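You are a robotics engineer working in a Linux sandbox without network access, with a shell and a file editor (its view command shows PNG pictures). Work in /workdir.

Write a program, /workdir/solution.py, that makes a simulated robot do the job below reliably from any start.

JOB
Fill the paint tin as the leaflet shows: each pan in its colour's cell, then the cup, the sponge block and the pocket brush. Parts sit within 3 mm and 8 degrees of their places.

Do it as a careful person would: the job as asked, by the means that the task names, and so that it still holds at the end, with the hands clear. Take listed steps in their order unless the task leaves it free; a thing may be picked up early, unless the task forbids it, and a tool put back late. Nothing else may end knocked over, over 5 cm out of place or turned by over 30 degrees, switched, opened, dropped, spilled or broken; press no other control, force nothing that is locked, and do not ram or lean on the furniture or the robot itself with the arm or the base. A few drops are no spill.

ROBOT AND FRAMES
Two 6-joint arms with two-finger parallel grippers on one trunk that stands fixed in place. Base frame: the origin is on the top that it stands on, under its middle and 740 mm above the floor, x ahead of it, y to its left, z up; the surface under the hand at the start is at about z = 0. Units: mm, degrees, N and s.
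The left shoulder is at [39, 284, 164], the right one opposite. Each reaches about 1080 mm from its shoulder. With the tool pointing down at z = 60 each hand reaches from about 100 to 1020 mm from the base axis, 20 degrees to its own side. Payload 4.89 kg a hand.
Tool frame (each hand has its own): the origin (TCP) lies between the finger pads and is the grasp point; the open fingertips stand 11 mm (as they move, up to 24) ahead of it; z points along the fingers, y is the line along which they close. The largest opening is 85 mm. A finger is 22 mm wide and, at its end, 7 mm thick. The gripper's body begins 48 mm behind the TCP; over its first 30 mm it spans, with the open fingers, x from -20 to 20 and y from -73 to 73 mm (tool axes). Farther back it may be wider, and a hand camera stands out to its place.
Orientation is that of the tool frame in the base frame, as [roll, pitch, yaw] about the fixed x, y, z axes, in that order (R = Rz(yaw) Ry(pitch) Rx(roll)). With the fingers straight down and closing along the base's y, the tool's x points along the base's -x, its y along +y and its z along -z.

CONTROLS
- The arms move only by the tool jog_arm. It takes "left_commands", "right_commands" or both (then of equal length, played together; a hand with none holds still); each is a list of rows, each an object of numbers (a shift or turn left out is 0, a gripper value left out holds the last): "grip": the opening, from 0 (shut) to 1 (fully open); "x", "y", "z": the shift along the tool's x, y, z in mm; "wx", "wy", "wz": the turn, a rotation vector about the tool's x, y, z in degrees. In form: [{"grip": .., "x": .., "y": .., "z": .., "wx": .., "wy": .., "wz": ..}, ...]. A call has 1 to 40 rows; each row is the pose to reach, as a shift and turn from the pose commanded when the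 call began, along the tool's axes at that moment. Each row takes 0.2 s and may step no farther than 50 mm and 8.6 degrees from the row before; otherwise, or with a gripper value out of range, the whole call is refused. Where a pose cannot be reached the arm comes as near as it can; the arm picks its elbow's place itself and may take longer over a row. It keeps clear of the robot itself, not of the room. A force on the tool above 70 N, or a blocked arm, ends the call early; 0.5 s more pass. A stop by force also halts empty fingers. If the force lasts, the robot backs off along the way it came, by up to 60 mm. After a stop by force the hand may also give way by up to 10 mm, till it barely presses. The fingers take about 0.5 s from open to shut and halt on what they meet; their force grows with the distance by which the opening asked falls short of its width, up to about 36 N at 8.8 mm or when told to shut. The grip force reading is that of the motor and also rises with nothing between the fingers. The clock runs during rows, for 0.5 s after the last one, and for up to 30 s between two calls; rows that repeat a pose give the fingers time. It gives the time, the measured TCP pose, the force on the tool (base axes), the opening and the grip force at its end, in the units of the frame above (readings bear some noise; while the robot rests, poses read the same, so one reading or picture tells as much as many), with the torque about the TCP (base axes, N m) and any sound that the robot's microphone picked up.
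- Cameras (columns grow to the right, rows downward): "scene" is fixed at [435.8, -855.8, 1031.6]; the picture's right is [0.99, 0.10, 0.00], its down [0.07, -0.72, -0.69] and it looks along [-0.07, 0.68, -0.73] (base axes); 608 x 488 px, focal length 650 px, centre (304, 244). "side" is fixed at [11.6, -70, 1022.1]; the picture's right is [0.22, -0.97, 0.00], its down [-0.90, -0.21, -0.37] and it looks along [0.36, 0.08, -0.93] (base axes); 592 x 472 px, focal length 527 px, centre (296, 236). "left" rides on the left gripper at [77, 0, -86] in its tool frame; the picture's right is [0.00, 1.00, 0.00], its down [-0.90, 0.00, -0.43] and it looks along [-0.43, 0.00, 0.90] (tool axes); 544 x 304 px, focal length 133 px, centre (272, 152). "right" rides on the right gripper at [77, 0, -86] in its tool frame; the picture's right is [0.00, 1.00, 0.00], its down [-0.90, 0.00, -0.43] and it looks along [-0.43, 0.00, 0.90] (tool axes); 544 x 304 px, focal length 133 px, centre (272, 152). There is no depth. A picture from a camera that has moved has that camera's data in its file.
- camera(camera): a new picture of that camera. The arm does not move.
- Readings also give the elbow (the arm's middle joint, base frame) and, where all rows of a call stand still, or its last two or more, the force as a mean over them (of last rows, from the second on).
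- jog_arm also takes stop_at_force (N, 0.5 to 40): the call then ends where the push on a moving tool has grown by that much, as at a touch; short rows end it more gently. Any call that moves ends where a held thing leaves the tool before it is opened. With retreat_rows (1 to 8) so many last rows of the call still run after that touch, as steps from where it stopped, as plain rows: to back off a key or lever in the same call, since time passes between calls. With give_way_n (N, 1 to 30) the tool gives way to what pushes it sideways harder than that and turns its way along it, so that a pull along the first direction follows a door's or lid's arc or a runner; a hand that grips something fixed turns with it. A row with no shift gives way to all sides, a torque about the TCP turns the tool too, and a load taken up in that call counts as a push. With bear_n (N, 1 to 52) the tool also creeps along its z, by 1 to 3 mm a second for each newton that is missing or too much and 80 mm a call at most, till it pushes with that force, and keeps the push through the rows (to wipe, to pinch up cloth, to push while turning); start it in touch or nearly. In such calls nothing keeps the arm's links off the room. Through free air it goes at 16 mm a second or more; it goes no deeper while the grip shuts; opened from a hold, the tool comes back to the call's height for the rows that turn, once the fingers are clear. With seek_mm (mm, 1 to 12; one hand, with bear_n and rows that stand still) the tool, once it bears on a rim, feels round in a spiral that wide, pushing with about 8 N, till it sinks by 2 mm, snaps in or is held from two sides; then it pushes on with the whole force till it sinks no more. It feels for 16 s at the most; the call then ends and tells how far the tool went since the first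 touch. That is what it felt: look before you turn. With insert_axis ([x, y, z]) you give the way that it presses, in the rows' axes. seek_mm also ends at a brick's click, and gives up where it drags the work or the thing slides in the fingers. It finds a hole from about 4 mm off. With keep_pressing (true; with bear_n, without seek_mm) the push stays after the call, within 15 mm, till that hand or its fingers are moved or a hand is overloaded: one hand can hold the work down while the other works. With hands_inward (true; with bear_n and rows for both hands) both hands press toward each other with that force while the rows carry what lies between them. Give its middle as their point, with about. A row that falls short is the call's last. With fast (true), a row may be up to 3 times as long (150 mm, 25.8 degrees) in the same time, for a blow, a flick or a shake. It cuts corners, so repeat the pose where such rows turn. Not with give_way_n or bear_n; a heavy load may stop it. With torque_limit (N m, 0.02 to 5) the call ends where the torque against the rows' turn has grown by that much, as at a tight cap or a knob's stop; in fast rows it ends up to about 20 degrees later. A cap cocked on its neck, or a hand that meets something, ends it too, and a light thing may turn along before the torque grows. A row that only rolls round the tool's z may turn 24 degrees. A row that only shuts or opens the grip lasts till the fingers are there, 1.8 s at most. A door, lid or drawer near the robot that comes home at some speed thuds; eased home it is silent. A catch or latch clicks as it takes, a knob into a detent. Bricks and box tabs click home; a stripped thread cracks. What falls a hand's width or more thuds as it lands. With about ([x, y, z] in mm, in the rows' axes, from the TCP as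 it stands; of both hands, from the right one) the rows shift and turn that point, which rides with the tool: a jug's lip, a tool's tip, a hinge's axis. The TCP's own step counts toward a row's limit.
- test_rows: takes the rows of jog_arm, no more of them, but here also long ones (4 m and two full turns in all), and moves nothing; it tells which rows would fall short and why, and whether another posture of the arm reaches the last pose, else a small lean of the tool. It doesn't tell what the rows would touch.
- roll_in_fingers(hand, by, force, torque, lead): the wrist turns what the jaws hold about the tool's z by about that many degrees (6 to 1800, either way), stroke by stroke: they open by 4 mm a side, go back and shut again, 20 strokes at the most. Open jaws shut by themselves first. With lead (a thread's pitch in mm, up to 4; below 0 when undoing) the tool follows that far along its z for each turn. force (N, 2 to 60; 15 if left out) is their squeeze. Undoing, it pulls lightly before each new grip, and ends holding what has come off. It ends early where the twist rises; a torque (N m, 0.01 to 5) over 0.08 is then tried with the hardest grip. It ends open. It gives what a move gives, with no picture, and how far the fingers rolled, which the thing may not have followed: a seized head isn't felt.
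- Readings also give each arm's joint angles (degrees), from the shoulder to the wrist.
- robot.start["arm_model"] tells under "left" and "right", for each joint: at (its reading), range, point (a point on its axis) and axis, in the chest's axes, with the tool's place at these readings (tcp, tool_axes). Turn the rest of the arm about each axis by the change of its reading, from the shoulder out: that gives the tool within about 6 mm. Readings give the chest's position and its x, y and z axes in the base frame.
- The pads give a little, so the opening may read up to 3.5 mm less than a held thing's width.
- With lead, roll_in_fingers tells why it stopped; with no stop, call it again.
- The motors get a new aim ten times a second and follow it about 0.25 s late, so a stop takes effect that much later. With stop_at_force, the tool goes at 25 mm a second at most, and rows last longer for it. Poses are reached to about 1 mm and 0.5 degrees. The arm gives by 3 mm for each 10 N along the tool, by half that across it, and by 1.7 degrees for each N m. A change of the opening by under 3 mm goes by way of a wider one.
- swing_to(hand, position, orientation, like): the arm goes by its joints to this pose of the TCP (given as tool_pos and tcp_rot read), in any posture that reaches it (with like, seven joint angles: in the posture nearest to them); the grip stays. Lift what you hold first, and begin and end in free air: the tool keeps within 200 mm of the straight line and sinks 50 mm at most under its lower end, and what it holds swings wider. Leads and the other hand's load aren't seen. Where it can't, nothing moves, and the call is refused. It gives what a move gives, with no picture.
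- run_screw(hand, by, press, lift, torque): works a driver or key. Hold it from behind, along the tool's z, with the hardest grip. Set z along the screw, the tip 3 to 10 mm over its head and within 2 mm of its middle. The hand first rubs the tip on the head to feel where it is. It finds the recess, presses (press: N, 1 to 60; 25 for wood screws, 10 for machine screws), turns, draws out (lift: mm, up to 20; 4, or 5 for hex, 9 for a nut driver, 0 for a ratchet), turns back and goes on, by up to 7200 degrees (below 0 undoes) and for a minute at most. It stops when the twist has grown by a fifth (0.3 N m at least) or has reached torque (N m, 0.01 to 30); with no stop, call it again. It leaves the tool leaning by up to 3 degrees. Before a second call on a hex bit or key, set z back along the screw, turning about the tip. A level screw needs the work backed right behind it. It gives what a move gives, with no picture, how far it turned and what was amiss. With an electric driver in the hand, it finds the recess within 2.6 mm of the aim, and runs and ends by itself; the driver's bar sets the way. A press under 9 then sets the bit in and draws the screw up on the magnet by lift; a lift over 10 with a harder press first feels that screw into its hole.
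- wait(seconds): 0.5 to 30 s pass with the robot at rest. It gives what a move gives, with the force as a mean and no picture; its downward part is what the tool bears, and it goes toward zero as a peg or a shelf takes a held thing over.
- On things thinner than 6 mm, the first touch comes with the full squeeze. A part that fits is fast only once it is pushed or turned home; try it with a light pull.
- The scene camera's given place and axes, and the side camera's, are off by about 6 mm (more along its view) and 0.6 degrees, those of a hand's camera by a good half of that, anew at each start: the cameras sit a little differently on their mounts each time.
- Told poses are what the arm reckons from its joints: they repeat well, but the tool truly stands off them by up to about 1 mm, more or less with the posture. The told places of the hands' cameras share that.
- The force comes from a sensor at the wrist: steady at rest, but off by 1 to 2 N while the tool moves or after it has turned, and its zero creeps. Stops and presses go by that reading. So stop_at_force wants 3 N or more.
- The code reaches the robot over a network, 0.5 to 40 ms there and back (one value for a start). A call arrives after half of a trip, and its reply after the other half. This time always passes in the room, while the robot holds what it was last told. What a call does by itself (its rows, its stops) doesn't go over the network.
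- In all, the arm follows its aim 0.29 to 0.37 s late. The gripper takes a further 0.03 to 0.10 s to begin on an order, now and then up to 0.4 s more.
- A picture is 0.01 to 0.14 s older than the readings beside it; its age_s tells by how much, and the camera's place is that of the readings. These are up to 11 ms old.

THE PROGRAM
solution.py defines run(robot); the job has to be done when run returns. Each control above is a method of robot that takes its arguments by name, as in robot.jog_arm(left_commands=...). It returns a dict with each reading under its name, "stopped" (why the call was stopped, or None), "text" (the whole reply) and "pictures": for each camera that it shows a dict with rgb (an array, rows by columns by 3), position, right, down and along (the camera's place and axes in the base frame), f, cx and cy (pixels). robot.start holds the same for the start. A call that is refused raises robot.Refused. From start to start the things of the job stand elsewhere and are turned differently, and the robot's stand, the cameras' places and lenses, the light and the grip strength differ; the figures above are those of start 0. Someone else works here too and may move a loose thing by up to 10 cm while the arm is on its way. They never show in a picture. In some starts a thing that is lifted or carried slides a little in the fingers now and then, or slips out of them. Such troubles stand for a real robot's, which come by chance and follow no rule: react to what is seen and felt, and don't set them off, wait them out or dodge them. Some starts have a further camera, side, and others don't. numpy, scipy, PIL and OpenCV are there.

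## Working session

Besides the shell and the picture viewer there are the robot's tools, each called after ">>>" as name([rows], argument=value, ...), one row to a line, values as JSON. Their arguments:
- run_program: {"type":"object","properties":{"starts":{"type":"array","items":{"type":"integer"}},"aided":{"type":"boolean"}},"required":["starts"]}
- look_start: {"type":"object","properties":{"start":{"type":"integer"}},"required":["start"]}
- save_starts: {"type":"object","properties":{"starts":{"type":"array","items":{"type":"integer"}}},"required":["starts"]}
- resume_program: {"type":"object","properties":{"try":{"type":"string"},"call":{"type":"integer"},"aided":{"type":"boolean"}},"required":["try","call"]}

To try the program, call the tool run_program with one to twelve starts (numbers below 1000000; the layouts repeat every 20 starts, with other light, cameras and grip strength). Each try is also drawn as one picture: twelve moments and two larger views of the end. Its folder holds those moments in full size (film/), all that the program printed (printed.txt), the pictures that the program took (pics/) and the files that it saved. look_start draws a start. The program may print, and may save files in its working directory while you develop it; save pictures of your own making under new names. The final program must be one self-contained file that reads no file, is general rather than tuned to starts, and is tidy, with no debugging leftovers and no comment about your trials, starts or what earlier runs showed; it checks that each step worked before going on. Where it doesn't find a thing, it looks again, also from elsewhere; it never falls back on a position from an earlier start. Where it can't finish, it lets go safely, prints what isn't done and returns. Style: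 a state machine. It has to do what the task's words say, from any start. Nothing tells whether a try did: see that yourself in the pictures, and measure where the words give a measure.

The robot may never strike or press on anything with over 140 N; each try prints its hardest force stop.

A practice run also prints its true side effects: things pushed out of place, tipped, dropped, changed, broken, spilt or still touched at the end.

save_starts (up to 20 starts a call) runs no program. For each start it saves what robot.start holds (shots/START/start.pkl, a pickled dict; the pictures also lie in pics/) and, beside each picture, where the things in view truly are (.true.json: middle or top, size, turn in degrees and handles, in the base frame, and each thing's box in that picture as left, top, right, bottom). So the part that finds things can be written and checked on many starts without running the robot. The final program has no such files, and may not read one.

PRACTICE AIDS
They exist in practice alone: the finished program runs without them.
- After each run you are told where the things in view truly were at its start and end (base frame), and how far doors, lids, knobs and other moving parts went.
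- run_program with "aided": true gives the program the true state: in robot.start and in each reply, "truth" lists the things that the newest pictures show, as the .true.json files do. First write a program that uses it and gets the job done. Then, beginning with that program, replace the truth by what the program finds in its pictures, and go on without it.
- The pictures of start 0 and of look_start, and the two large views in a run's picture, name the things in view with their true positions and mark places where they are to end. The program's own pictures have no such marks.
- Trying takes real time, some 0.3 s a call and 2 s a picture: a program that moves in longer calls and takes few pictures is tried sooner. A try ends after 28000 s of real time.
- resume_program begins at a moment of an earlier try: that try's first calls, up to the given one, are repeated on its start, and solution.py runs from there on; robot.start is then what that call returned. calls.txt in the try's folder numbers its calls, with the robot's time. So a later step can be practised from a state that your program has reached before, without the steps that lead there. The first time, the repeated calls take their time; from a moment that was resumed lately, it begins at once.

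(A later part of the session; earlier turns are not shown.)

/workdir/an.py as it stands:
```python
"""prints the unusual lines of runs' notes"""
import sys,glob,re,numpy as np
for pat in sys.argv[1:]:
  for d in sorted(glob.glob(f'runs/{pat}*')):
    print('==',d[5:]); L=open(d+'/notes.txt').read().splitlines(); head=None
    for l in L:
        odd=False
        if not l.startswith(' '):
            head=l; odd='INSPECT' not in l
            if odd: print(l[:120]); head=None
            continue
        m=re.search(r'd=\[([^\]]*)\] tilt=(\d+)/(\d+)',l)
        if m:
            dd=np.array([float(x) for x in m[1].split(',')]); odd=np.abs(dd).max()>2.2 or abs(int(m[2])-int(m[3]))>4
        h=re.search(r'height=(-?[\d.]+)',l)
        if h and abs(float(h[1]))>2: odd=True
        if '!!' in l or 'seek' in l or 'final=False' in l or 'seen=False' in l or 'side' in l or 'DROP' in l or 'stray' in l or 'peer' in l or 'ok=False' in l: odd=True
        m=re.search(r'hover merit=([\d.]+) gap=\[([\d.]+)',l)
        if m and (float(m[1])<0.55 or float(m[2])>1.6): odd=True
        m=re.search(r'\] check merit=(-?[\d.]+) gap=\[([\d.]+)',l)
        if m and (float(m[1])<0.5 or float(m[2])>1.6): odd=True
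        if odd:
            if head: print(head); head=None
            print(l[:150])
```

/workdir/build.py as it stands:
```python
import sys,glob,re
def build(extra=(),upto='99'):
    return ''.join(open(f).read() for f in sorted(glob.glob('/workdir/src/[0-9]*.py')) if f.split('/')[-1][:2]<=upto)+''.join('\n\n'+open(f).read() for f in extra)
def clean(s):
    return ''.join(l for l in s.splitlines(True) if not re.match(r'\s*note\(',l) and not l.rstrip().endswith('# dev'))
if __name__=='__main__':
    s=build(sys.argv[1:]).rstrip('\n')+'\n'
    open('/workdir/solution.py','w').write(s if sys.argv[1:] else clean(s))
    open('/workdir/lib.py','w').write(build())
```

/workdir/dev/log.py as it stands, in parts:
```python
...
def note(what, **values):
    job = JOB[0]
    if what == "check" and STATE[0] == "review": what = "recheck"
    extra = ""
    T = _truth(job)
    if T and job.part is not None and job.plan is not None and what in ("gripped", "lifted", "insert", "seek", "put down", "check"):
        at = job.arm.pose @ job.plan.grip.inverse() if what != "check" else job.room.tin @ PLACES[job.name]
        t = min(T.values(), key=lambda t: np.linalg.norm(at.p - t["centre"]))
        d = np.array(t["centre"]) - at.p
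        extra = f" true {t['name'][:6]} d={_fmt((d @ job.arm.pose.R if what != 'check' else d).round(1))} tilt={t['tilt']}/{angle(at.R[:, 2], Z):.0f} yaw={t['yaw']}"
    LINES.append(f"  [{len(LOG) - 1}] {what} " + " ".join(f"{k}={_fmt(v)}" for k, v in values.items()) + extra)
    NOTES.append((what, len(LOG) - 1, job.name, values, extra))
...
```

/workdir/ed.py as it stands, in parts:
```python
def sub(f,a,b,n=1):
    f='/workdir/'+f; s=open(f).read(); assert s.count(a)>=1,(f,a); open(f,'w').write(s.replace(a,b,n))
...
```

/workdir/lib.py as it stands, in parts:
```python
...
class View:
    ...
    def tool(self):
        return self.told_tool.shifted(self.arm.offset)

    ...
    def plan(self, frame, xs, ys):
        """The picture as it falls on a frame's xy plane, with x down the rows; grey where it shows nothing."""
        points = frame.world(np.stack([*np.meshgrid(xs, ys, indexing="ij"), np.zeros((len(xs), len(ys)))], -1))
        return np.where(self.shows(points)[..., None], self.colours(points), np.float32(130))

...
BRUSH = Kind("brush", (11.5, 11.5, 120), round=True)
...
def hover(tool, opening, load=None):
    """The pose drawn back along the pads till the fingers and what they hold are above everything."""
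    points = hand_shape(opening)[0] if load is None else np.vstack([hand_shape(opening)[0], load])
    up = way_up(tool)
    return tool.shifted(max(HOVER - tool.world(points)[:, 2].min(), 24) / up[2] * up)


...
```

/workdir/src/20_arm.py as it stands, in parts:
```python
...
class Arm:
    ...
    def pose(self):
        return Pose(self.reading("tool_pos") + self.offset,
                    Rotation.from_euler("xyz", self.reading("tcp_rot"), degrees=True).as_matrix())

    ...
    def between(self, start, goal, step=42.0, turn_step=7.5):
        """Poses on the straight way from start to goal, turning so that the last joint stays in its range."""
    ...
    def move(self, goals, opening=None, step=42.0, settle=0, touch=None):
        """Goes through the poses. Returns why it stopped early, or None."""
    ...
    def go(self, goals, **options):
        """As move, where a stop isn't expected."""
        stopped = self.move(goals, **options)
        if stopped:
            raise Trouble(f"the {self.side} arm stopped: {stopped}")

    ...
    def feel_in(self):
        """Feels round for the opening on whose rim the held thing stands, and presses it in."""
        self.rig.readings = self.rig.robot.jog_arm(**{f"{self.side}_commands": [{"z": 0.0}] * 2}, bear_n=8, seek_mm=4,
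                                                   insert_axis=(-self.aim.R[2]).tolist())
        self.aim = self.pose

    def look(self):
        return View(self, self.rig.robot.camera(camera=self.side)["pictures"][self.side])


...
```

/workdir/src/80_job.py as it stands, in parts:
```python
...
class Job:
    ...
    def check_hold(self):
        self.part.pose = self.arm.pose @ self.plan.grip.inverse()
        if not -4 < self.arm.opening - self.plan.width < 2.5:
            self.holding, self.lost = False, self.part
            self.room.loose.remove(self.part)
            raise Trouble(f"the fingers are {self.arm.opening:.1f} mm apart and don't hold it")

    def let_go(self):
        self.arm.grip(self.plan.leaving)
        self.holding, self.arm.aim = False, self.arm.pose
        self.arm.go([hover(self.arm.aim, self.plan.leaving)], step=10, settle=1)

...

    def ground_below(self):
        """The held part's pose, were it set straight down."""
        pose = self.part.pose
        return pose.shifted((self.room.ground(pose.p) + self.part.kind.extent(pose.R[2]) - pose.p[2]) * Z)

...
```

```bash
cd /workdir; python3 an.py 019; grep -n "gripped\|insert\|seek\|plan\|check\|calib" runs/019_start160/notes.txt | cut -c1-200
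```

```text
== 019_start160
135s INSPECT white look2 [425.,430.,10.] tilt90 m1.05
  [35] paint side p=[-4.72,-3.62]
  [35] inspected look2 m=1.00 true brown  d=[0.9,2.7,0.5] tilt=90/90
  [36] hover merit=1.07 gap=[1.66,0.13]
  plan left final=False w=30.0 depth=-3.0 lean=45 look2 flat=True tilt=90 m=1.00
180s INSPECT white look2 [427.,-333.,9.] tilt90 m0.99
  [42] paint side p=[-3.61,-4.83]
  plan right final=False w=30.0 depth=-2.5 lean=45 look2 flat=True tilt=90 m=1.02
223s INSPECT white look1 [509.,-286.,12.] tilt21 m0.87
  [53] peer rims=[2.9,2.31,2.33]
  plan right final=False w=19.0 depth=3.5 lean=9 look1 flat=False tilt=21 m=0.85
  [54] put down height=1.11 true white  d=[-0.5,0.1,-0.3] tilt=5/0 yaw=121.0
276s INSPECT white look1 [341.,-206.,18.] tilt0 m0.85
  [59] insert shift=[-0.24,0.53,0.] height=2.7 seen=True true white  d=[0.9,0.1,0.2] tilt=0/0 yaw=-90.0
  [59] seek height=-0.3 moved=[-0.42,-0.06,-0.3] true white  d=[0.7,-0.2,-0.8] tilt=1/1 yaw=-91.0
331s INSPECT orange look0 [385.,-267.,17.] tilt0 m0.92
  [66] insert shift=[0.14,0.88,0.] height=2.5 seen=True true orange d=[0.2,-0.8,0.] tilt=1/0 yaw=-90.0
  [66] seek height=0.3 moved=[-0.48,2.63,0.3] true orange d=[0.8,-0.3,-0.2] tilt=2/1 yaw=-90.0
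373s INSPECT pink look0 [412.,-169.,17.] tilt0 m0.84
  [73] insert shift=[0.06,0.74,0.] height=2.8 seen=True true pink p d=[0.1,-0.2,0.3] tilt=0/0 yaw=-90.0
  [73] seek height=0. moved=[1.25,1.41,0.] true pink p d=[0.2,0.1,-0.5] tilt=1/1 yaw=-90.0
410s INSPECT red look0 [527.,322.,7.] tilt0 m0.91
  [80] insert shift=[0.51,0.09,0.] height=3.1 seen=True true red pa d=[1.5,0.6,-0.4] tilt=0/0 yaw=90.0
  [80] seek height=0.2 moved=[0.6,-1.34,0.2] true red pa d=[1.8,-0.1,-0.3] tilt=1/1 yaw=91.0
549s INSPECT green look0 [350.,-128.,16.] tilt0 m0.95
  [108] insert shift=[0.1,0.16,0.] height=3.4 seen=True true green  d=[0.5,-0.4,-0.1] tilt=0/0 yaw=90.0
  [108] seek height=-0.2 moved=[-0.4,1.23,-0.2] true green  d=[0.9,-0.3,-0.7] tilt=0/0 yaw=90.0
  !! INSERT: the right arm stopped: the arm fell short
598s RECOVER green look0 [261.,86.,20.] tilt0 m0.87
614s SEARCH_TABLE grey 
666s INSPECT grey look0 [208.,-206.,15.] tilt30 m0.89
  plan right final=False w=19.0 depth=-0.3 lean=1 look0 flat=False tilt=30 m=0.86
704s INSPECT grey look0 [266.,-147.,18.] tilt0 m0.86
  [143] insert shift=[-0.08,0.01,0.] height=2.6 seen=True true grey p d=[-0.9,-0.5,0.1] tilt=0/0 yaw=90.0
  [143] seek height=-0.2 moved=[-2.03,0.72,-0.2] true grey p d=[-1.5,0.4,-0.7] tilt=1/1 yaw=90.0
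783s INSPECT black look0 [208.,184.,14.] tilt25 m0.94
  plan right final=False w=19.0 depth=2.3 lean=13 look0 flat=False tilt=25 m=0.89
  [156] put down height=0.58 true black  d=[-0.3,-0.2,-1.] tilt=6/0 yaw=150.0
893s INSPECT sponge block look4 [454.,-237.,18.] tilt0 m0.83
  [175] insert shift=[0.19,0.84,0.] height=4.6 seen=True true sponge d=[1.1,-0.1,-0.4] tilt=0/0 yaw=-90.0
  [175] seek height=-0.1 moved=[2.,0.85,-0.1] true sponge d=[1.,-0.2,-0.1] tilt=0/1 yaw=-90.0
978s REVIEW None look6 [291.,73.,27.] tilt90 m0.89
4:  [29] gripped slip=[0.,-0.47,-0.01] true yellow d=[-0.9,0.5,-0.5] tilt=0/0 yaw=124.0
5:  plan left final=True w=19.0 depth=1.0 lean=0 look0 flat=True tilt=0 m=0.83
7:  [30] insert shift=[-0.13,-0.05,0.] height=0.01 seen=True true yellow d=[-0.6,1.6,-0.5] tilt=0/0 yaw=90.0
8:  [31] check merit=0.67 gap=[0.17,0.87] unlike=0.08 true yellow d=[0.4,1.3,0.5] tilt=0/0 yaw=90.0
13:  [36] gripped slip=[-0.16,-0.,0.11] true brown  d=[-0.5,0.6,-1.3] tilt=90/90 yaw=117.0
14:  plan left final=False w=30.0 depth=-3.0 lean=45 look2 flat=True tilt=90 m=1.00
23:  [43] gripped slip=[-0.57,0.,-0.17] true orange d=[0.2,0.3,-0.4] tilt=90/90 yaw=19.0
24:  plan right final=False w=30.0 depth=-2.5 lean=45 look2 flat=True tilt=90 m=1.02
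33:  [54] gripped slip=[0.,-0.35,-0.39] true white  d=[-0.4,-0.5,0.3] tilt=18/21 yaw=125.0
34:  plan right final=False w=19.0 depth=3.5 lean=9 look1 flat=False tilt=21 m=0.85
40:  [58] gripped slip=[-0.05,-0.,-0.2] true white  d=[0.7,0.,-0.5] tilt=0/0 yaw=119.0
41:  plan right final=True w=30.0 depth=1.2 lean=0 look1 flat=True tilt=0 m=0.86
43:  [59] insert shift=[-0.24,0.53,0.] height=2.7 seen=True true white  d=[0.9,0.1,0.2] tilt=0/0 yaw=-90.0
44:  [59] seek height=-0.3 moved=[-0.42,-0.06,-0.3] true white  d=[0.7,-0.2,-0.8] tilt=1/1 yaw=-91.0
45:  [60] check merit=0.72 gap=[1.2,2.09] unlike=0.06 true white  d=[0.1,0.7,0.5] tilt=0/0 yaw=-91.0
49:  [65] gripped slip=[0.67,0.,0.3] true orange d=[-0.1,-0.1,-0.5] tilt=1/0 yaw=149.0
50:  plan right final=True w=30.0 depth=0.7 lean=0 look0 flat=True tilt=0 m=0.85
52:  [66] insert shift=[0.14,0.88,0.] height=2.5 seen=True true orange d=[0.2,-0.8,0.] tilt=1/0 yaw=-90.0
53:  [66] seek height=0.3 moved=[-0.48,2.63,0.3] true orange d=[0.8,-0.3,-0.2] tilt=2/1 yaw=-90.0
54:  [67] check merit=0.75 gap=[1.51,0.35] unlike=0.18 true orange d=[0.1,1.3,0.5] tilt=0/0 yaw=-90.0
58:  [72] gripped slip=[-0.,0.34,-0.3] true pink p d=[-0.3,-0.1,-0.5] tilt=0/0 yaw=-114.0
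59:  plan right final=True w=19.0 depth=1.3 lean=0 look0 flat=True tilt=0 m=0.85
61:  [73] insert shift=[0.06,0.74,0.] height=2.8 seen=True true pink p d=[0.1,-0.2,0.3] tilt=0/0 yaw=-90.0
62:  [73] seek height=0. moved=[1.25,1.41,0.] true pink p d=[0.2,0.1,-0.5] tilt=1/1 yaw=-90.0
63:  [74] check merit=0.73 gap=[0.58,1.07] unlike=0.09 true pink p d=[0.2,1.5,0.5] tilt=0/0 yaw=-90.0
67:  [79] gripped slip=[-0.57,-0.,0.1] true red pa d=[-1.5,-0.2,-0.5] tilt=0/0 yaw=-120.0
68:  plan left final=True w=30.0 depth=0.9 lean=0 look0 flat=True tilt=0 m=0.90
70:  [80] insert shift=[0.51,0.09,0.] height=3.1 seen=True true red pa d=[1.5,0.6,-0.4] tilt=0/0 yaw=90.0
71:  [80] seek height=0.2 moved=[0.6,-1.34,0.2] true red pa d=[1.8,-0.1,-0.3] tilt=1/1 yaw=91.0
72:  [81] check merit=0.95 gap=[0.97,0.8] unlike=0.07 true red pa d=[0.6,0.7,0.5] tilt=0/0 yaw=91.0
76:  [86] gripped slip=[0.04,-0.,0.49] true purple d=[0.9,0.7,-0.5] tilt=0/0 yaw=130.0
77:  plan left final=True w=30.0 depth=0.5 lean=0 look0 flat=True tilt=0 m=0.90
79:  [87] insert shift=[-0.16,0.17,0.] height=-0.39 seen=True true purple d=[0.9,0.7,-0.9] tilt=0/0 yaw=90.0
80:  [88] check merit=0.97 gap=[0.18,0.35] unlike=0.08 true purple d=[0.5,1.1,0.5] tilt=0/0 yaw=90.0
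84:  [93] gripped slip=[0.,-0.23,-0.31] true teal p d=[0.9,0.8,-0.4] tilt=0/0 yaw=-135.0
85:  plan left final=True w=19.0 depth=1.3 lean=8 look0 flat=True tilt=0 m=0.96
87:  [94] insert shift=[0.2,0.04,0.] height=0.2 seen=True true teal p d=[0.2,1.,-0.3] tilt=0/0 yaw=-90.0
88:  [95] check merit=0.67 gap=[0.46,1.41] unlike=0.19 true teal p d=[0.1,1.2,0.5] tilt=0/0 yaw=-90.0
92:  [100] gripped slip=[-0.29,0.,-0.2] true blue p d=[-0.6,0.2,-0.5] tilt=0/0 yaw=39.0
93:  plan right final=True w=30.0 depth=1.2 lean=0 look0 flat=True tilt=0 m=0.91
95:  [101] insert shift=[0.,-0.08,0.] height=-0. seen=True true blue p d=[-0.9,-0.2,-0.5] tilt=0/0 yaw=90.0
96:  [102] check merit=0.82 gap=[0.37,0.44] unlike=0.13 true blue p d=[0.9,0.6,0.5] tilt=0/0 yaw=90.0
100:  [107] gripped slip=[-0.28,-0.,0.2] true green  d=[0.1,0.,-0.5] tilt=1/0 yaw=-19.0
101:  plan right final=True w=30.0 depth=0.8 lean=0 look0 flat=True tilt=0 m=0.87
103:  [108] insert shift=[0.1,0.16,0.] height=3.4 seen=True true green  d=[0.5,-0.4,-0.1] tilt=0/0 yaw=90.0
104:  [108] seek height=-0.2 moved=[-0.4,1.23,-0.2] true green  d=[0.9,-0.3,-0.7] tilt=0/0 yaw=90.0
113:  [138] gripped slip=[-0.,-0.44,0.08] true grey p d=[1.2,0.2,1.5] tilt=28/30 yaw=90.0
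114:  plan right final=False w=19.0 depth=-0.3 lean=1 look0 flat=False tilt=30 m=0.86
120:  [142] gripped slip=[-0.,0.19,-0.1] true grey p d=[-1.2,0.2,-0.5] tilt=0/0 yaw=120.0
121:  plan right final=True w=19.0 depth=1.1 lean=0 look0 flat=True tilt=0 m=0.82
123:  [143] insert shift=[-0.08,0.01,0.] height=2.6 seen=True true grey p d=[-0.9,-0.5,0.1] tilt=0/0 yaw=90.0
124:  [143] seek height=-0.2 moved=[-2.03,0.72,-0.2] true grey p d=[-1.5,0.4,-0.7] tilt=1/1 yaw=90.0
125:  [144] check merit=0.67 gap=[0.47,1.28] unlike=0.1 true grey p d=[-0.2,1.2,0.5] tilt=0/0 yaw=90.0
129:  [149] gripped slip=[-0.07,0.,0.41] true brown  d=[-0.8,1.2,-0.5] tilt=0/0 yaw=-150.0
130:  plan left final=True w=30.0 depth=0.6 lean=0 look0 flat=True tilt=0 m=1.00
132:  [150] insert shift=[0.37,0.4,0.] height=0.09 seen=True true brown  d=[1.5,0.3,-0.4] tilt=1/0 yaw=90.0
133:  [151] check merit=0.91 gap=[0.14,0.66] unlike=0.06 true brown  d=[0.3,1.1,0.5] tilt=0/0 yaw=90.0
137:  [156] gripped slip=[-0.,-0.12,0.74] true black  d=[-0.6,0.2,-0.7] tilt=29/25 yaw=118.0
138:  plan right final=False w=19.0 depth=2.3 lean=13 look0 flat=False tilt=25 m=0.89
144:  [160] gripped slip=[-0.24,-0.,-0.2] true black  d=[-0.1,1.1,-0.5] tilt=1/0 yaw=151.0
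145:  plan left final=True w=30.0 depth=1.2 lean=0 look0 flat=True tilt=0 m=0.99
147:  [161] insert shift=[-0.09,0.12,0.] height=-0. seen=True true black  d=[1.3,-0.,-0.5] tilt=1/0 yaw=90.0
148:  [162] check merit=0.98 gap=[0.03,1.35] unlike=0.03 true black  d=[0.1,1.5,0.5] tilt=0/0 yaw=90.0
152:  [167] gripped slip=[0.,0.06,-0.24] true small  d=[-0.1,0.1,0.] tilt=0/0 yaw=172.0
153:  plan right final=True w=34.0 depth=3.2 lean=0 look5 flat=True tilt=0 m=0.79
155:  [168] insert shift=[-0.22,0.14,0.] height=-0.09 seen=True true small  d=[0.3,-0.4,-0.1] tilt=0/0 yaw=-78.0
156:  [169] check merit=0.63 gap=[0.75,0.47] unlike=0.07 true small  d=[0.5,-0.1,0.] tilt=0/0 yaw=-78.0
160:  [174] gripped slip=[0.65,-0.,0.25] true sponge d=[1.,0.2,-0.] tilt=0/0 yaw=97.0
161:  plan right final=True w=26.0 depth=1.8 lean=0 look4 flat=True tilt=0 m=0.78
163:  [175] insert shift=[0.19,0.84,0.] height=4.6 seen=True true sponge d=[1.1,-0.1,-0.4] tilt=0/0 yaw=-90.0
164:  [175] seek height=-0.1 moved=[2.,0.85,-0.1] true sponge d=[1.,-0.2,-0.1] tilt=0/1 yaw=-90.0
165:  [176] check merit=0.69 gap=[1.35,0.32] unlike=0.04 true sponge d=[0.8,0.4,0.] tilt=0/0 yaw=-90.0
169:  [181] gripped slip=[0.63,0.,0.66] true pocket d=[-0.8,1.4,0.3] tilt=90/90 yaw=90.0
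170:  plan left final=True w=11.5 depth=4.6 lean=0 look6 flat=False tilt=90 m=1.01
172:  [182] insert shift=[0.22,1.14,0.] height=0.74 seen=True true pocket d=[0.3,0.2,-0.1] tilt=90/90 yaw=0.0
176:  [191] recheck merit=0.73 gap=[0.73,0.05] unlike=0.13
177:  [191] recheck merit=0.72 gap=[0.77,1.77] unlike=0.11
178:  [191] recheck merit=0.78 gap=[0.15,0.11] unlike=0.21
179:  [191] recheck merit=0.92 gap=[0.69,0.27] unlike=0.26
180:  [191] recheck merit=0.97 gap=[1.01,0.07] unlike=0.24
181:  [191] recheck merit=0.85 gap=[0.81,0.86] unlike=0.16
182:  [191] recheck merit=0.83 gap=[0.36,1.22] unlike=0.23
183:  [191] recheck merit=0.85 gap=[0.29,1.44] unlike=0.09
184:  [191] recheck merit=0.81 gap=[0.28,0.05] unlike=0.16
185:  [191] recheck merit=0.8 gap=[0.6,0.] unlike=0.19
186:  [191] recheck merit=0.83 gap=[0.44,0.72] unlike=0.27
187:  [191] recheck merit=0.72 gap=[0.1,0.04] unlike=0.34
188:  [191] recheck merit=0.8 gap=[0.81,0.12] unlike=0.23
189:  [191] recheck merit=0.85 gap=[0.9,0.39] unlike=0.24
190:  [191] recheck merit=0.93 gap=[0.82,0.15] unlike=0.13
```

```bash
cd /workdir && python3 - <<'E'
d='runs/019_start160'
L=[l.split() for l in open(d+'/calls.txt')]
t=[float(l[1]) for l in L]
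for i in range(4,len(L)):
    if L[i][3]=='jog_arm' and t[i]-t[i-1]>3 and all(L[i-k][3]=='jog_arm' for k in (1,2,3)):
        print([(int(L[j][0]),round(t[j]-t[j-1],1),L[j][3][:3]) for j in range(i-4,i+5)])
E
cp solution.py dev_019.py; ls dev; grep -n "def follow_tin" -A22 src/60_room.py
```

```text
[(243, 0.0, 'cam'), (244, 1.0, 'jog'), (245, 1.7, 'jog'), (246, 1.7, 'jog'), (247, 17.5, 'jog'), (248, 1.7, 'jog'), (249, 1.5, 'jog'), (250, 0.0, 'cam'), (251, 0.1, 'tes')]
[(274, 0.0, 'cam'), (275, 0.9, 'jog'), (276, 1.7, 'jog'), (277, 1.7, 'jog'), (278, 7.5, 'jog'), (279, 1.3, 'jog'), (280, 1.5, 'jog'), (281, 0.0, 'cam'), (282, 0.1, 'tes')]
[(305, 0.1, 'cam'), (306, 0.9, 'jog'), (307, 1.7, 'jog'), (308, 1.7, 'jog'), (309, 6.5, 'jog'), (310, 1.1, 'jog'), (311, 1.5, 'jog'), (312, 0.0, 'cam'), (313, 0.1, 'tes')]
[(338, 0.0, 'cam'), (339, 0.9, 'jog'), (340, 1.7, 'jog'), (341, 1.7, 'jog'), (342, 6.1, 'jog'), (343, 1.5, 'jog'), (344, 1.5, 'jog'), (345, 0.0, 'cam'), (346, 0.1, 'tes')]
[(461, 0.0, 'cam'), (462, 1.0, 'jog'), (463, 1.7, 'jog'), (464, 1.7, 'jog'), (465, 17.9, 'jog'), (466, 1.7, 'jog'), (467, 1.5, 'jog'), (468, 1.3, 'jog'), (469, 0.1, 'tes')]
[(596, 0.0, 'cam'), (597, 1.0, 'jog'), (598, 1.7, 'jog'), (599, 1.6, 'jog'), (600, 7.1, 'jog'), (601, 1.4, 'jog'), (602, 1.5, 'jog'), (603, 0.0, 'cam'), (604, 0.1, 'tes')]
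[(751, 0.0, 'cam'), (752, 0.9, 'jog'), (753, 1.7, 'jog'), (754, 1.5, 'jog'), (755, 10.0, 'jog'), (756, 1.3, 'jog'), (757, 1.5, 'jog'), (758, 0.0, 'cam'), (759, 0.1, 'tes')]
collect.py
drop.py
flip.py
log.py
near.py
selfcol.py
30:    def follow_tin(self, views, part=None, shifts=(-2.5, 0, 2.5)):
31-        """The tin has some play between its stops: takes its pose from views, in which a part may hide some of it.
32-        It is sought at these shifts; views that show little more than the cells' walls are misled by any but 0."""
33-        solids = [Solid(part.pose, part.kind.half + 3)] if part else []
34-        solids += [placed.solid for placed in self.placed.values()]
35-        changes = []
36-        for view in (view.without([solid.corners() for solid in solids]) for view in views):
37-            guesses = [self.tin.shifted(shift) for shift in grid(shifts, shifts, (0,))]
38-            sightings = list(filter(None, (sight_tin(view, guess) for guess in guesses)))
39-            if sightings:
40-                seen, _ = max(sightings, key=lambda sighting: agreement(sighting[0], sighting[1:]))
41-                changes.append(np.r_[seen.p - self.tin.p, turn_of(seen.R @ self.tin.R.T)])
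42-        if changes:
43-            self.tin = self.tin.nudged(np.median(changes, 0) * (1, 1, 0, 0, 0, 0.5))
44-            for name, placed in self.placed.items():
45-                placed.pose = self.tin @ PLACES[name]
46-
47-    def in_tin(self, points, margin=0):
48-        return within(self.tin.local(points), TIN_X, TIN_Y, margin)
49-
50-    def ground(self, points):
51-        """The height of the table, the mat or the tin's floor under these points."""
52-        return np.where(self.in_tin(points), FLOOR, MAT_TOP * within(self.tin.local(points), MAT_X, MAT_Y))
```

```bash
cd /workdir && cat > solution.py <<'E'
import numpy as np
def show(tag, r):
    print(tag, r["time_s"], r["right_tool_pos"], r["right_ft_force"], r["stopped"])
def run(robot):
    r = robot.start
    show("start", r)
    r = robot.jog_arm(right_commands=[{"z": 0.0}] * 2, bear_n=8, seek_mm=4, insert_axis=[0, 0, 1])
    show("seek", r); print(r["text"][:700])
    r = robot.jog_arm(right_commands=[{"grip": 0.42}] * 2)
    show("open", r); print(r["text"][:400])
    r = robot.jog_arm(right_commands=[{"z": -10.0}, {"z": -20.0}, {"z": -30.0}, {"z": -30.0}])
    show("up", r); print(r["text"][:400])
E
```

```text
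(no output)
```

>>> resume_program(try="019_start160", call=464, aided=true)

```text
start 160: the program ran to its end; ended at 598 s after 3 calls; force stops 0; side effects: none; picture: runs/020_start160/film.png
truly, at the start (base frame, mm): white paint pan middle [509.0, -286.0, 12.0], turned 124.0 degrees; yellow paint pan middle [481.0, 400.0, 17.0], turned 124.0 degrees; orange paint pan middle [427.0, -333.0, 10.0], turned -53.0 degrees; red paint pan middle [528.0, 323.0, 8.0], turned -120.0 degrees; pink paint pan middle [412.0, -168.0, 17.0], turned -114.0 degrees; purple paint pan middle [392.0, 308.0, 17.0], turned 130.0 degrees; blue paint pan middle [481.0, -177.0, 17.0], turned 39.0 degrees; teal paint pan middle [246.0, 286.0, 17.0], turned -135.0 degrees; green paint pan middle [350.0, -127.0, 17.0], turned -19.0 degrees; brown paint pan middle [426.0, 433.0, 10.0], turned 105.0 degrees; grey paint pan middle [209.0, -204.0, 14.0], turned 91.0 degrees; black paint pan middle [209.0, 186.0, 14.0], turned 119.0 degrees; small water cup middle [307.0, -302.0, 20.0], turned 172.0 degrees; sponge block middle [455.0, -235.0, 18.0], turned 97.0 degrees; pocket brush middle [390.0, 359.0, 23.0], turned 90.0 degrees; leaflet middle [628.0, 32.0, 133.0], turned -90.0 degrees
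truly, at the end (base frame, mm): white paint pan middle [319.0, 134.0, 21.0], turned -90.0 degrees; yellow paint pan middle [319.0, 110.0, 21.0], turned 90.0 degrees; orange paint pan middle [319.0, 87.0, 21.0], turned -90.0 degrees; red paint pan middle [319.0, 62.0, 21.0], turned 90.0 degrees; pink paint pan middle [319.0, 39.0, 21.0], turned -90.0 degrees; purple paint pan middle [319.0, 14.0, 21.0], turned 90.0 degrees; blue paint pan middle [261.0, 134.0, 21.0], turned 90.0 degrees; teal paint pan middle [261.0, 111.0, 21.0], turned -90.0 degrees; green paint pan middle [262.0, 87.0, 21.0], turned 90.0 degrees; brown paint pan middle [444.0, 258.0, 17.0], turned -150.0 degrees; grey paint pan middle [207.0, -206.0, 13.0], turned 90.0 degrees; black paint pan middle [206.0, 184.0, 14.0], turned 119.0 degrees; small water cup middle [307.0, -304.0, 20.0], turned 172.0 degrees; sponge block middle [455.0, -236.0, 18.0], turned 97.0 degrees; pocket brush middle [389.0, 357.0, 23.0], turned 90.0 degrees; paint tin middle [290.0, 48.0, 19.0], turned -90.0 degrees
truly, parts that move: paint tin lid turns from 0 (shut) to 180 (open) degrees: 180 at the start, 180 to 180 on the way, 180 at the end
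start 576.9 [261.5, 85.9, 46.6] [-0.1, 2.2, -0.1] stopped in row 6 (right hand): the force on the tool changed by as much as was asked; the commanded pose now lies on the row's line, as far along as the tool got
seek 594.8 [262.1, 87.7, 42.4] [-8.0, -4.1, 8.4] None
time_s: 594.8
left_tool_pos: [500.8, 276.5, 399.7]
left_tcp_rot: [-179.9, -0.1, 179.8]
left_ft_force: [0.0, -0.2, -0.2]
left_mean force: [-0.03, -0.04, -0.38]
left_moment: [0.04, -0.01, -0.01]
left_opening: 84.7
left_gripper_force: 0.0
left_joint angles: [1.2, -6.0, 0.0, 87.9, 81.8, 89.9, 1.0]
left_elbow: [15.8, 414.0, 587.0]
right_tool_pos: [262.1, 87.7, 42.4]
right_tcp_rot: [179.2, -0.2, -89.8]
right_ft_force: [-8.0, -4.1, 8.4]
right_mean force: [-0.74, 0.4, 6.71]
right_moment: [0.1, 0.1, -0.04]
right_opening: 30.0
right_gripper_force: 21.5
right_joint angles: [53.9, 21.0, 0.0, 113.5, 133.9, 89.5, -36.3]
right_elbow: [144.1, -293.1, 561.1]
right joints allow a turn about the tool's z of: [
open 596.5 [262.0, 87.7, 42.5] [0.0, -1.0, 0.3] None
time_s: 596.5
left_tool_pos: [500.8, 276.5, 399.6]
left_tcp_rot: [-179.9, -0.1, 179.8]
left_ft_force: [0.2, -0.2, -0.4]
left_mean force: [0.1, -0.09, -0.34]
left_moment: [0.04, 0.02, 0.0]
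left_opening: 84.7
left_gripper_force: 0.1
left_joint angles: [1.2, -6.0, 0.0, 87.9, 81.8, 89.9, 1.0]
left_elbow: [15.8, 414.0, 587.0]
right_tool_pos: [262.0, 87.7, 42.5]
right_tcp_rot: [179.2, -0.2, -89.8]
right
up 598.0 [264.6, 87.0, 69.7] [-0.4, 0.1, -0.8] None
time_s: 598.0
left_tool_pos: [500.9, 276.5, 399.6]
left_tcp_rot: [-179.9, -0.1, 179.8]
left_ft_force: [0.1, -0.1, -0.1]
left_moment: [0.03, 0.01, 0.01]
left_opening: 84.7
left_gripper_force: 0.0
left_joint angles: [1.2, -6.0, 0.0, 87.9, 81.8, 89.9, 1.0]
left_elbow: [15.8, 414.0, 587.0]
right_tool_pos: [264.6, 87.0, 69.7]
right_tcp_rot: [179.2, -0.2, -89.8]
right_ft_force: [-0.4, 0.1, -0.8]
right_m
```

```bash
cd /workdir && cat > solution.py <<'E'
import numpy as np
def show(tag, r):
    print(tag, r["time_s"], r["right_tool_pos"], r["right_ft_force"], r["stopped"], r["text"].split("chest axes")[-1][60:400].replace("\n", "|"))
def run(robot):
    r = robot.start
    for i in range(2):
        r = robot.jog_arm(right_commands=[{"z": 0.0}] * 4, bear_n=8, insert_axis=[0, 0, 1])
        show("bear", r)
    r = robot.jog_arm(right_commands=[{"z": 0.0}] * 2, bear_n=8, seek_mm=4, insert_axis=[0, 0, 1])
    show("seek", r); print(r["text"][700:])
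E
```

```text
(no output)
```

>>> resume_program(try="019_start160", call=464, aided=true)

```text
start 160: the program ran to its end; ended at 597 s after 3 calls; force stops 0; side effects: tin green is still touched; picture: runs/021_start160/film.png
truly, at the start (base frame, mm): white paint pan middle [509.0, -286.0, 12.0], turned 124.0 degrees; yellow paint pan middle [481.0, 400.0, 17.0], turned 124.0 degrees; orange paint pan middle [427.0, -333.0, 10.0], turned -53.0 degrees; red paint pan middle [528.0, 323.0, 8.0], turned -120.0 degrees; pink paint pan middle [412.0, -168.0, 17.0], turned -114.0 degrees; purple paint pan middle [392.0, 308.0, 17.0], turned 130.0 degrees; blue paint pan middle [481.0, -177.0, 17.0], turned 39.0 degrees; teal paint pan middle [246.0, 286.0, 17.0], turned -135.0 degrees; green paint pan middle [350.0, -127.0, 17.0], turned -19.0 degrees; brown paint pan middle [426.0, 433.0, 10.0], turned 105.0 degrees; grey paint pan middle [209.0, -204.0, 14.0], turned 91.0 degrees; black paint pan middle [209.0, 186.0, 14.0], turned 119.0 degrees; small water cup middle [307.0, -302.0, 20.0], turned 172.0 degrees; sponge block middle [455.0, -235.0, 18.0], turned 97.0 degrees; pocket brush middle [390.0, 359.0, 23.0], turned 90.0 degrees; leaflet middle [628.0, 32.0, 133.0], turned -90.0 degrees
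truly, at the end (base frame, mm): white paint pan middle [320.0, 133.0, 21.0], turned -90.0 degrees; yellow paint pan middle [320.0, 109.0, 21.0], turned 90.0 degrees; orange paint pan middle [320.0, 85.0, 21.0], turned -90.0 degrees; red paint pan middle [320.0, 61.0, 21.0], turned 91.0 degrees; pink paint pan middle [320.0, 37.0, 21.0], turned -90.0 degrees; purple paint pan middle [320.0, 13.0, 21.0], turned 90.0 degrees; blue paint pan middle [262.0, 133.0, 21.0], turned 90.0 degrees; teal paint pan middle [262.0, 109.0, 21.0], turned -90.0 degrees; green paint pan middle [261.0, 85.0, 21.0], turned 89.0 degrees; brown paint pan middle [446.0, 258.0, 17.0], turned -150.0 degrees; grey paint pan middle [208.0, -206.0, 13.0], turned 89.0 degrees; black paint pan middle [208.0, 184.0, 14.0], turned 118.0 degrees; small water cup middle [308.0, -304.0, 20.0], turned 172.0 degrees; sponge block middle [456.0, -237.0, 18.0], turned 97.0 degrees; pocket brush middle [390.0, 357.0, 23.0], turned 90.0 degrees; paint tin middle [291.0, 47.0, 19.0], turned -90.0 degrees
bear 578.4 [261.6, 86.3, 42.9] [-1.7, 2.7, 6.6] None 
bear 579.9 [261.5, 86.2, 42.9] [0.8, 3.5, 7.0] None 
seek 596.8 [260.6, 85.6, 43.0] [6.3, -0.5, 9.9] None 
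.0, -140.0]
the right tool went since the first touch: [-0.7, -0.5, -0.1]
chest position: [0.0, 0.0, 164.1]
chest axes: [[1.0, 0.0, 0.0001], [0.0, 1.0, 0.0], [-0.0001, 0.0, 1.0]]
```

```bash
cd /workdir && grep -n "feel_in" -B3 -A8 src/80_job.py; grep -n "def feel_in" -A6 src/20_arm.py; cat ed.py
```

```text
346-        note("insert", shift=room.tin.p - before, height=height, seen=before is not room.tin.p)
347-        self.check_hold()
348-        if height > 2 and self.part.kind is not BRUSH:
349:            self.arm.feel_in()
350-            height = self.arm.pose.p[2] - tool.p[2]
351-            note("seek", height=height, moved=self.arm.pose.p - tool.p)
352-            self.check_hold()
353-        if height > (2 if self.part.kind is BRUSH else 3.5):
354-            raise Trouble(f"it stays {height:.1f} mm above its seat")
355-        self.let_go()
356-        return State.CHECK
357-
227:    def feel_in(self):
228-        """Feels round for the opening on whose rim the held thing stands, and presses it in."""
229-        self.rig.readings = self.rig.robot.jog_arm(**{f"{self.side}_commands": [{"z": 0.0}] * 2}, bear_n=8, seek_mm=4,
230-                                                   insert_axis=(-self.aim.R[2]).tolist())
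231-        self.aim = self.pose
232-
233-    def look(self):
def sub(f,a,b,n=1):
    f='/workdir/'+f; s=open(f).read(); assert s.count(a)>=1,(f,a); open(f,'w').write(s.replace(a,b,n))
def between(f,a,b,new):
    f='/workdir/'+f; s=open(f).read(); i=s.index(a); j=s.index(b,i+1) if b else len(s); open(f,'w').write(s[:i]+new+s[j:])
```

```bash
cd /workdir && cp -r src src_018 && python3 - <<'E'
from ed import *
between('src/20_arm.py','    def feel_in(self):','    def look(self):','''    def press(self, **options):
        """Presses the held thing straight down, gently."""
        self.rig.readings = self.rig.robot.jog_arm(**{f"{self.side}_commands": [{"z": 0.0}] * 4}, bear_n=8,
                                                   insert_axis=(-self.aim.R[2]).tolist(), **options)
        self.aim = self.pose

''')
between('src/80_job.py','        if height > 2 and self.part.kind is not BRUSH:','        if height > (2 if','''        if height > 2 and self.part.kind is not BRUSH:
            height = self.press(tool)
            note("press", height=height, moved=self.arm.pose.p - tool.p)
            if height > 1:  # it stands on a wall: feel round for the opening
                height = self.press(tool, seek_mm=4)
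                note("seek", height=height, moved=self.arm.pose.p - tool.p)
''')
sub('src/80_job.py','''    def ground_below(self):''','''    def press(self, tool, **options):
        """Presses the held part down. Returns how far above this pose the tool ended."""
        self.arm.press(**options)
        self.check_hold()
        return self.arm.pose.p[2] - tool.p[2]

    def ground_below(self):''')
sub('src/80_job.py','''        self.arm.go([hover(self.arm.aim, self.plan.leaving)], step=10, settle=1)''','''        self.arm.move([hover(self.arm.aim, self.plan.leaving)], step=10, settle=1)''')
sub('dev/log.py','"insert", "seek",','"insert", "press", "seek",')
sub('an.py',"'seek' in l","'seek' in l or 'press' in l")
E
python3 build.py dev/log.py && grep -n "def insert" -A28 solution.py
```

```text
1871:    def insert(self):
1872-        plan, room = self.plan, self.room
1873-        goal = room.tin.inverse() @ plan.goal
1874-        before = room.tin.p  # dev
1875-        room.follow_tin([self.look()], self.part, shifts=(0,))
1876-        tool = room.tin @ goal @ plan.grip
1877-        self.arm.go([hover(tool, plan.width, self.load())])
1878-        height = self.lower(tool, 0 if self.part.kind is BRUSH else 3, 3.5)
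1879-        note("insert", shift=room.tin.p - before, height=height, seen=before is not room.tin.p)
1880-        self.check_hold()
1881-        if height > 2 and self.part.kind is not BRUSH:
1882-            height = self.press(tool)
1883-            note("press", height=height, moved=self.arm.pose.p - tool.p)
1884-            if height > 1:  # it stands on a wall: feel round for the opening
1885-                height = self.press(tool, seek_mm=4)
1886-                note("seek", height=height, moved=self.arm.pose.p - tool.p)
1887-        if height > (2 if self.part.kind is BRUSH else 3.5):
1888-            raise Trouble(f"it stays {height:.1f} mm above its seat")
1889-        self.let_go()
1890-        return State.CHECK
1891-
1892-    def put_down(self):
1893-        height = self.lower(self.plan.goal @ self.plan.grip, 4, 3.5)
1894-        note("put down", height=height)
1895-        self.check_hold()
1896-        if height > 8 and self.setbacks < 3:
1897-            raise Trouble("something lies on the spot that was free")
1898-        self.let_go()
1899-        return State.INSPECT
```

>>> run_program(starts=[160,36], aided=true)

```text
start 160: the program ran to its end; ended at 919 s after 809 calls; force stops 0; side effects: none; picture: runs/022_start160/film.png
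truly, at the start (base frame, mm): white paint pan middle [509.0, -286.0, 12.0], turned 124.0 degrees; yellow paint pan middle [481.0, 400.0, 17.0], turned 124.0 degrees; orange paint pan middle [427.0, -333.0, 10.0], turned -53.0 degrees; red paint pan middle [528.0, 323.0, 8.0], turned -120.0 degrees; pink paint pan middle [412.0, -168.0, 17.0], turned -114.0 degrees; purple paint pan middle [392.0, 308.0, 17.0], turned 130.0 degrees; blue paint pan middle [481.0, -177.0, 17.0], turned 39.0 degrees; teal paint pan middle [246.0, 286.0, 17.0], turned -135.0 degrees; green paint pan middle [350.0, -127.0, 17.0], turned -19.0 degrees; brown paint pan middle [426.0, 433.0, 10.0], turned 105.0 degrees; grey paint pan middle [209.0, -204.0, 14.0], turned 91.0 degrees; black paint pan middle [209.0, 186.0, 14.0], turned 119.0 degrees; small water cup middle [307.0, -302.0, 20.0], turned 172.0 degrees; sponge block middle [455.0, -235.0, 18.0], turned 97.0 degrees; pocket brush middle [390.0, 359.0, 23.0], turned 90.0 degrees; leaflet middle [628.0, 32.0, 133.0], turned -90.0 degrees
truly, at the end (base frame, mm): white paint pan middle [321.0, 135.0, 21.0], turned -90.0 degrees; yellow paint pan middle [321.0, 111.0, 21.0], turned 90.0 degrees; orange paint pan middle [321.0, 87.0, 21.0], turned -89.0 degrees; red paint pan middle [321.0, 64.0, 21.0], turned 90.0 degrees; pink paint pan middle [321.0, 39.0, 21.0], turned -90.0 degrees; purple paint pan middle [321.0, 15.0, 21.0], turned 91.0 degrees; blue paint pan middle [263.0, 135.0, 21.0], turned 90.0 degrees; teal paint pan middle [263.0, 111.0, 21.0], turned -90.0 degrees; green paint pan middle [263.0, 87.0, 21.0], turned 90.0 degrees; brown paint pan middle [263.0, 63.0, 21.0], turned 90.0 degrees; grey paint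 pan middle [263.0, 39.0, 21.0], turned 90.0 degrees; black paint pan middle [263.0, 15.0, 21.0], turned 90.0 degrees; small water cup middle [323.0, -29.0, 24.0], turned -112.0 degrees; sponge block middle [262.0, -30.0, 22.0], turned -90.0 degrees; pocket brush middle [292.0, 75.0, 27.0], turned 0.0 degrees; leaflet middle [628.0, 32.0, 133.0], turned -90.0 degrees
truly, parts that move: paint tin lid turns from 0 (shut) to 180 (open) degrees: 180 at the start, 180 to 180 on the way, 180 at the end
The tin is filled.
cpu 58 time 919 pics 190 tries 23

start 36: the program ran to its end; ended at 762 s after 710 calls; force stops 0; side effects: none; picture: runs/022_start36/film.png
truly, at the start (base frame, mm): white paint pan middle [357.0, -421.0, 8.0], turned -149.0 degrees; yellow paint pan middle [237.0, 226.0, 17.0], turned -76.0 degrees; orange paint pan middle [435.0, -294.0, 17.0], turned 12.0 degrees; red paint pan middle [285.0, 282.0, 17.0], turned -130.0 degrees; pink paint pan middle [478.0, -289.0, 17.0], turned 98.0 degrees; purple paint pan middle [388.0, 137.0, 17.0], turned 30.0 degrees; blue paint pan middle [415.0, -347.0, 17.0], turned 127.0 degrees; teal paint pan middle [489.0, 239.0, 17.0], turned -113.0 degrees; green paint pan middle [311.0, -308.0, 17.0], turned -133.0 degrees; brown paint pan middle [381.0, 261.0, 17.0], turned 53.0 degrees; grey paint pan middle [388.0, -127.0, 17.0], turned 101.0 degrees; black paint pan middle [368.0, 354.0, 17.0], turned 117.0 degrees; small water cup middle [246.0, -217.0, 20.0], turned 138.0 degrees; sponge block middle [360.0, -235.0, 18.0], turned 26.0 degrees; pocket brush middle [390.0, 309.0, 23.0], turned 90.0 degrees; leaflet middle [619.0, -32.0, 133.0], turned -92.0 degrees
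truly, at the end (base frame, mm): white paint pan middle [320.0, 86.0, 21.0], turned -90.0 degrees; yellow paint pan middle [320.0, 62.0, 21.0], turned -90.0 degrees; orange paint pan middle [320.0, 37.0, 21.0], turned 90.0 degrees; red paint pan middle [320.0, 14.0, 21.0], turned 90.0 degrees; pink paint pan middle [320.0, -11.0, 21.0], turned 91.0 degrees; purple paint pan middle [320.0, -34.0, 21.0], turned -90.0 degrees; blue paint pan middle [262.0, 85.0, 21.0], turned -90.0 degrees; teal paint pan middle [262.0, 62.0, 21.0], turned -90.0 degrees; green paint pan middle [262.0, 37.0, 21.0], turned -90.0 degrees; brown paint pan middle [261.0, 13.0, 21.0], turned -90.0 degrees; grey paint pan middle [262.0, -11.0, 21.0], turned 90.0 degrees; black paint pan middle [261.0, -35.0, 21.0], turned 90.0 degrees; small water cup middle [322.0, -79.0, 24.0], turned -147.0 degrees; sponge block middle [260.0, -79.0, 22.0], turned 91.0 degrees; pocket brush middle [290.0, 26.0, 27.0], turned 0.0 degrees
truly, parts that move: paint tin lid turns from 0 (shut) to 180 (open) degrees: 180 at the start, 180 to 180 on the way, 180 at the end
carry (grey): the fingers are 19.9 mm apart and don't hold it
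The tin is filled.
cpu 56 time 762 pics 168 tries 20
```

```bash
cd /workdir; python3 an.py 022 | grep -v "INSPECT\|plan\|paint side"
```

```text
== 022_start160
  [35] inspected look2 m=1.03 true brown  d=[1.1,3.,0.5] tilt=90/90
  [53] peer rims=[2.74,2.38,2.03]
  [54] gripped slip=[-0.,0.07,0.1] true white  d=[-0.5,-0.3,-1.] tilt=18/24 yaw=123.0
  [54] lifted  true white  d=[-0.9,-1.1,-0.2] tilt=18/24 yaw=123.0
  [54] put down height=1.22 true white  d=[-0.5,-0.2,-0.1] tilt=6/0 yaw=119.0
  [66] insert shift=[-0.12,0.62,0.] height=5.1 seen=True true orange d=[0.6,-0.7,-0.4] tilt=0/0 yaw=-90.0
  [66] press height=3.8 moved=[0.38,0.75,3.8] true orange d=[0.8,-0.3,0.3] tilt=1/0 yaw=-90.0
  [66] seek height=0.3 moved=[0.98,2.75,0.3] true orange d=[0.6,-0.7,-0.2] tilt=1/0 yaw=-89.0
  [108] insert shift=[0.04,0.76,0.] height=3.3 seen=True true green  d=[0.7,-0.2,-0.2] tilt=1/0 yaw=90.0
  [108] press height=-0.2 moved=[-0.05,0.22,-0.2] true green  d=[0.6,-0.2,-0.7] tilt=1/0 yaw=90.0
548s SEARCH_TABLE grey 
  [141] insert shift=[0.16,0.36,0.] height=4.1 seen=True true grey p d=[-1.,-0.2,-0.4] tilt=1/0 yaw=90.0
  [141] press height=0. moved=[-0.26,0.9,0.] true grey p d=[-1.4,0.,-0.5] tilt=0/0 yaw=90.0
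  [142] check merit=0.38 gap=[1.09,0.69] unlike=0.11 true grey p d=[1.1,1.,0.5] tilt=0/0 yaw=90.0
  [173] insert shift=[-0.16,0.44,0.] height=4.6 seen=True true sponge d=[1.6,-0.2,-0.4] tilt=0/0 yaw=-90.0
  [173] press height=4.5 moved=[-0.07,0.59,4.5] true sponge d=[1.7,-0.1,-0.5] tilt=0/0 yaw=-90.0
  [173] seek height=-0.1 moved=[1.33,0.79,-0.1] true sponge d=[1.3,-0.8,-0.1] tilt=1/1 yaw=-90.0
908s REVIEW None look6 [291.,74.,27.] tilt90 m0.87
== 022_start36
  [39] peer rims=[1.33,0.87,1.56,0.96]
  [55] insert shift=[-0.32,0.21,0.] height=4.7 seen=True true pink p d=[-0.,-0.2,0.2] tilt=2/0 yaw=90.0
  [55] press height=4.5 moved=[0.1,-0.25,4.5] true pink p d=[0.,-0.4,0.] tilt=2/0 yaw=90.0
  [55] seek height=0.1 moved=[0.7,-0.25,0.1] true pink p d=[-0.3,-0.2,-0.4] tilt=1/2 yaw=91.0
  [83] insert shift=[0.28,0.56,0.] height=3.5 seen=True true blue p d=[0.7,-0.,-0.] tilt=0/0 yaw=-90.0
  [83] press height=-0.1 moved=[0.53,0.57,-0.1] true blue p d=[0.6,-0.3,-0.6] tilt=0/0 yaw=-90.0
  !! CARRY: the fingers are 19.9 mm apart and don't hold it
436s RECOVER grey look0 [396.,-152.,53.] tilt1 m0.73
437s SEARCH_TIN grey look0 [396.,-152.,53.] tilt1 m0.73
  [100] stray spot=[336.97,-9.29,13.] merit=[]
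445s SEARCH_NEAR grey look0 [396.,-152.,53.] tilt1 m0.73
  [113] insert shift=[-0.26,0.7,0.] height=2.3 seen=True true grey p d=[-1.,0.1,-0.2] tilt=0/0 yaw=90.0
  [113] press height=-0.6 moved=[-0.28,0.63,-0.6] true grey p d=[-0.9,0.,-1.1] tilt=0/0 yaw=90.0
  [114] check merit=0.48 gap=[1.63,0.08] unlike=0.04 true grey p d=[0.6,0.7,0.5] tilt=0/0 yaw=90.0
  [117] inspected look1 m=0.70 true grey p d=[0.,0.3,1.1] tilt=0/12
  [118] gripped slip=[-0.,-0.57,-0.21] true grey p d=[0.1,-0.5,-1.1] tilt=0/168 yaw=90.0
  [118] lifted  true grey p d=[-0.5,-0.6,-0.8] tilt=1/168 yaw=90.0
  [118] put down height=0.79 true grey p d=[0.5,-0.7,-0.7] tilt=11/180 yaw=120.0
  [123] insert shift=[0.17,-0.14,0.] height=2.6 seen=True true grey p d=[-0.3,-0.1,-0.9] tilt=0/0 yaw=90.0
  [123] press height=-0.3 moved=[-0.08,0.62,-0.3] true grey p d=[-0.4,0.,-0.8] tilt=0/0 yaw=90.0
  [124] check merit=0.43 gap=[1.19,1.06] unlike=0.18 true grey p d=[0.4,0.7,0.5] tilt=0/0 yaw=90.0
  [130] insert shift=[0.19,-0.12,0.] height=2.1 seen=True true brown  d=[0.7,0.1,1.6] tilt=0/0 yaw=-90.0
  [130] press height=2. moved=[0.56,-0.3,2.] true brown  d=[0.9,-0.2,1.5] tilt=0/0 yaw=-90.0
  [130] seek height=2.2 moved=[-1.44,-0.5,2.2] true brown  d=[1.1,-0.4,1.7] tilt=1/1 yaw=-90.0
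751s REVIEW None look6 [290.,25.,27.] tilt90 m0.85
```

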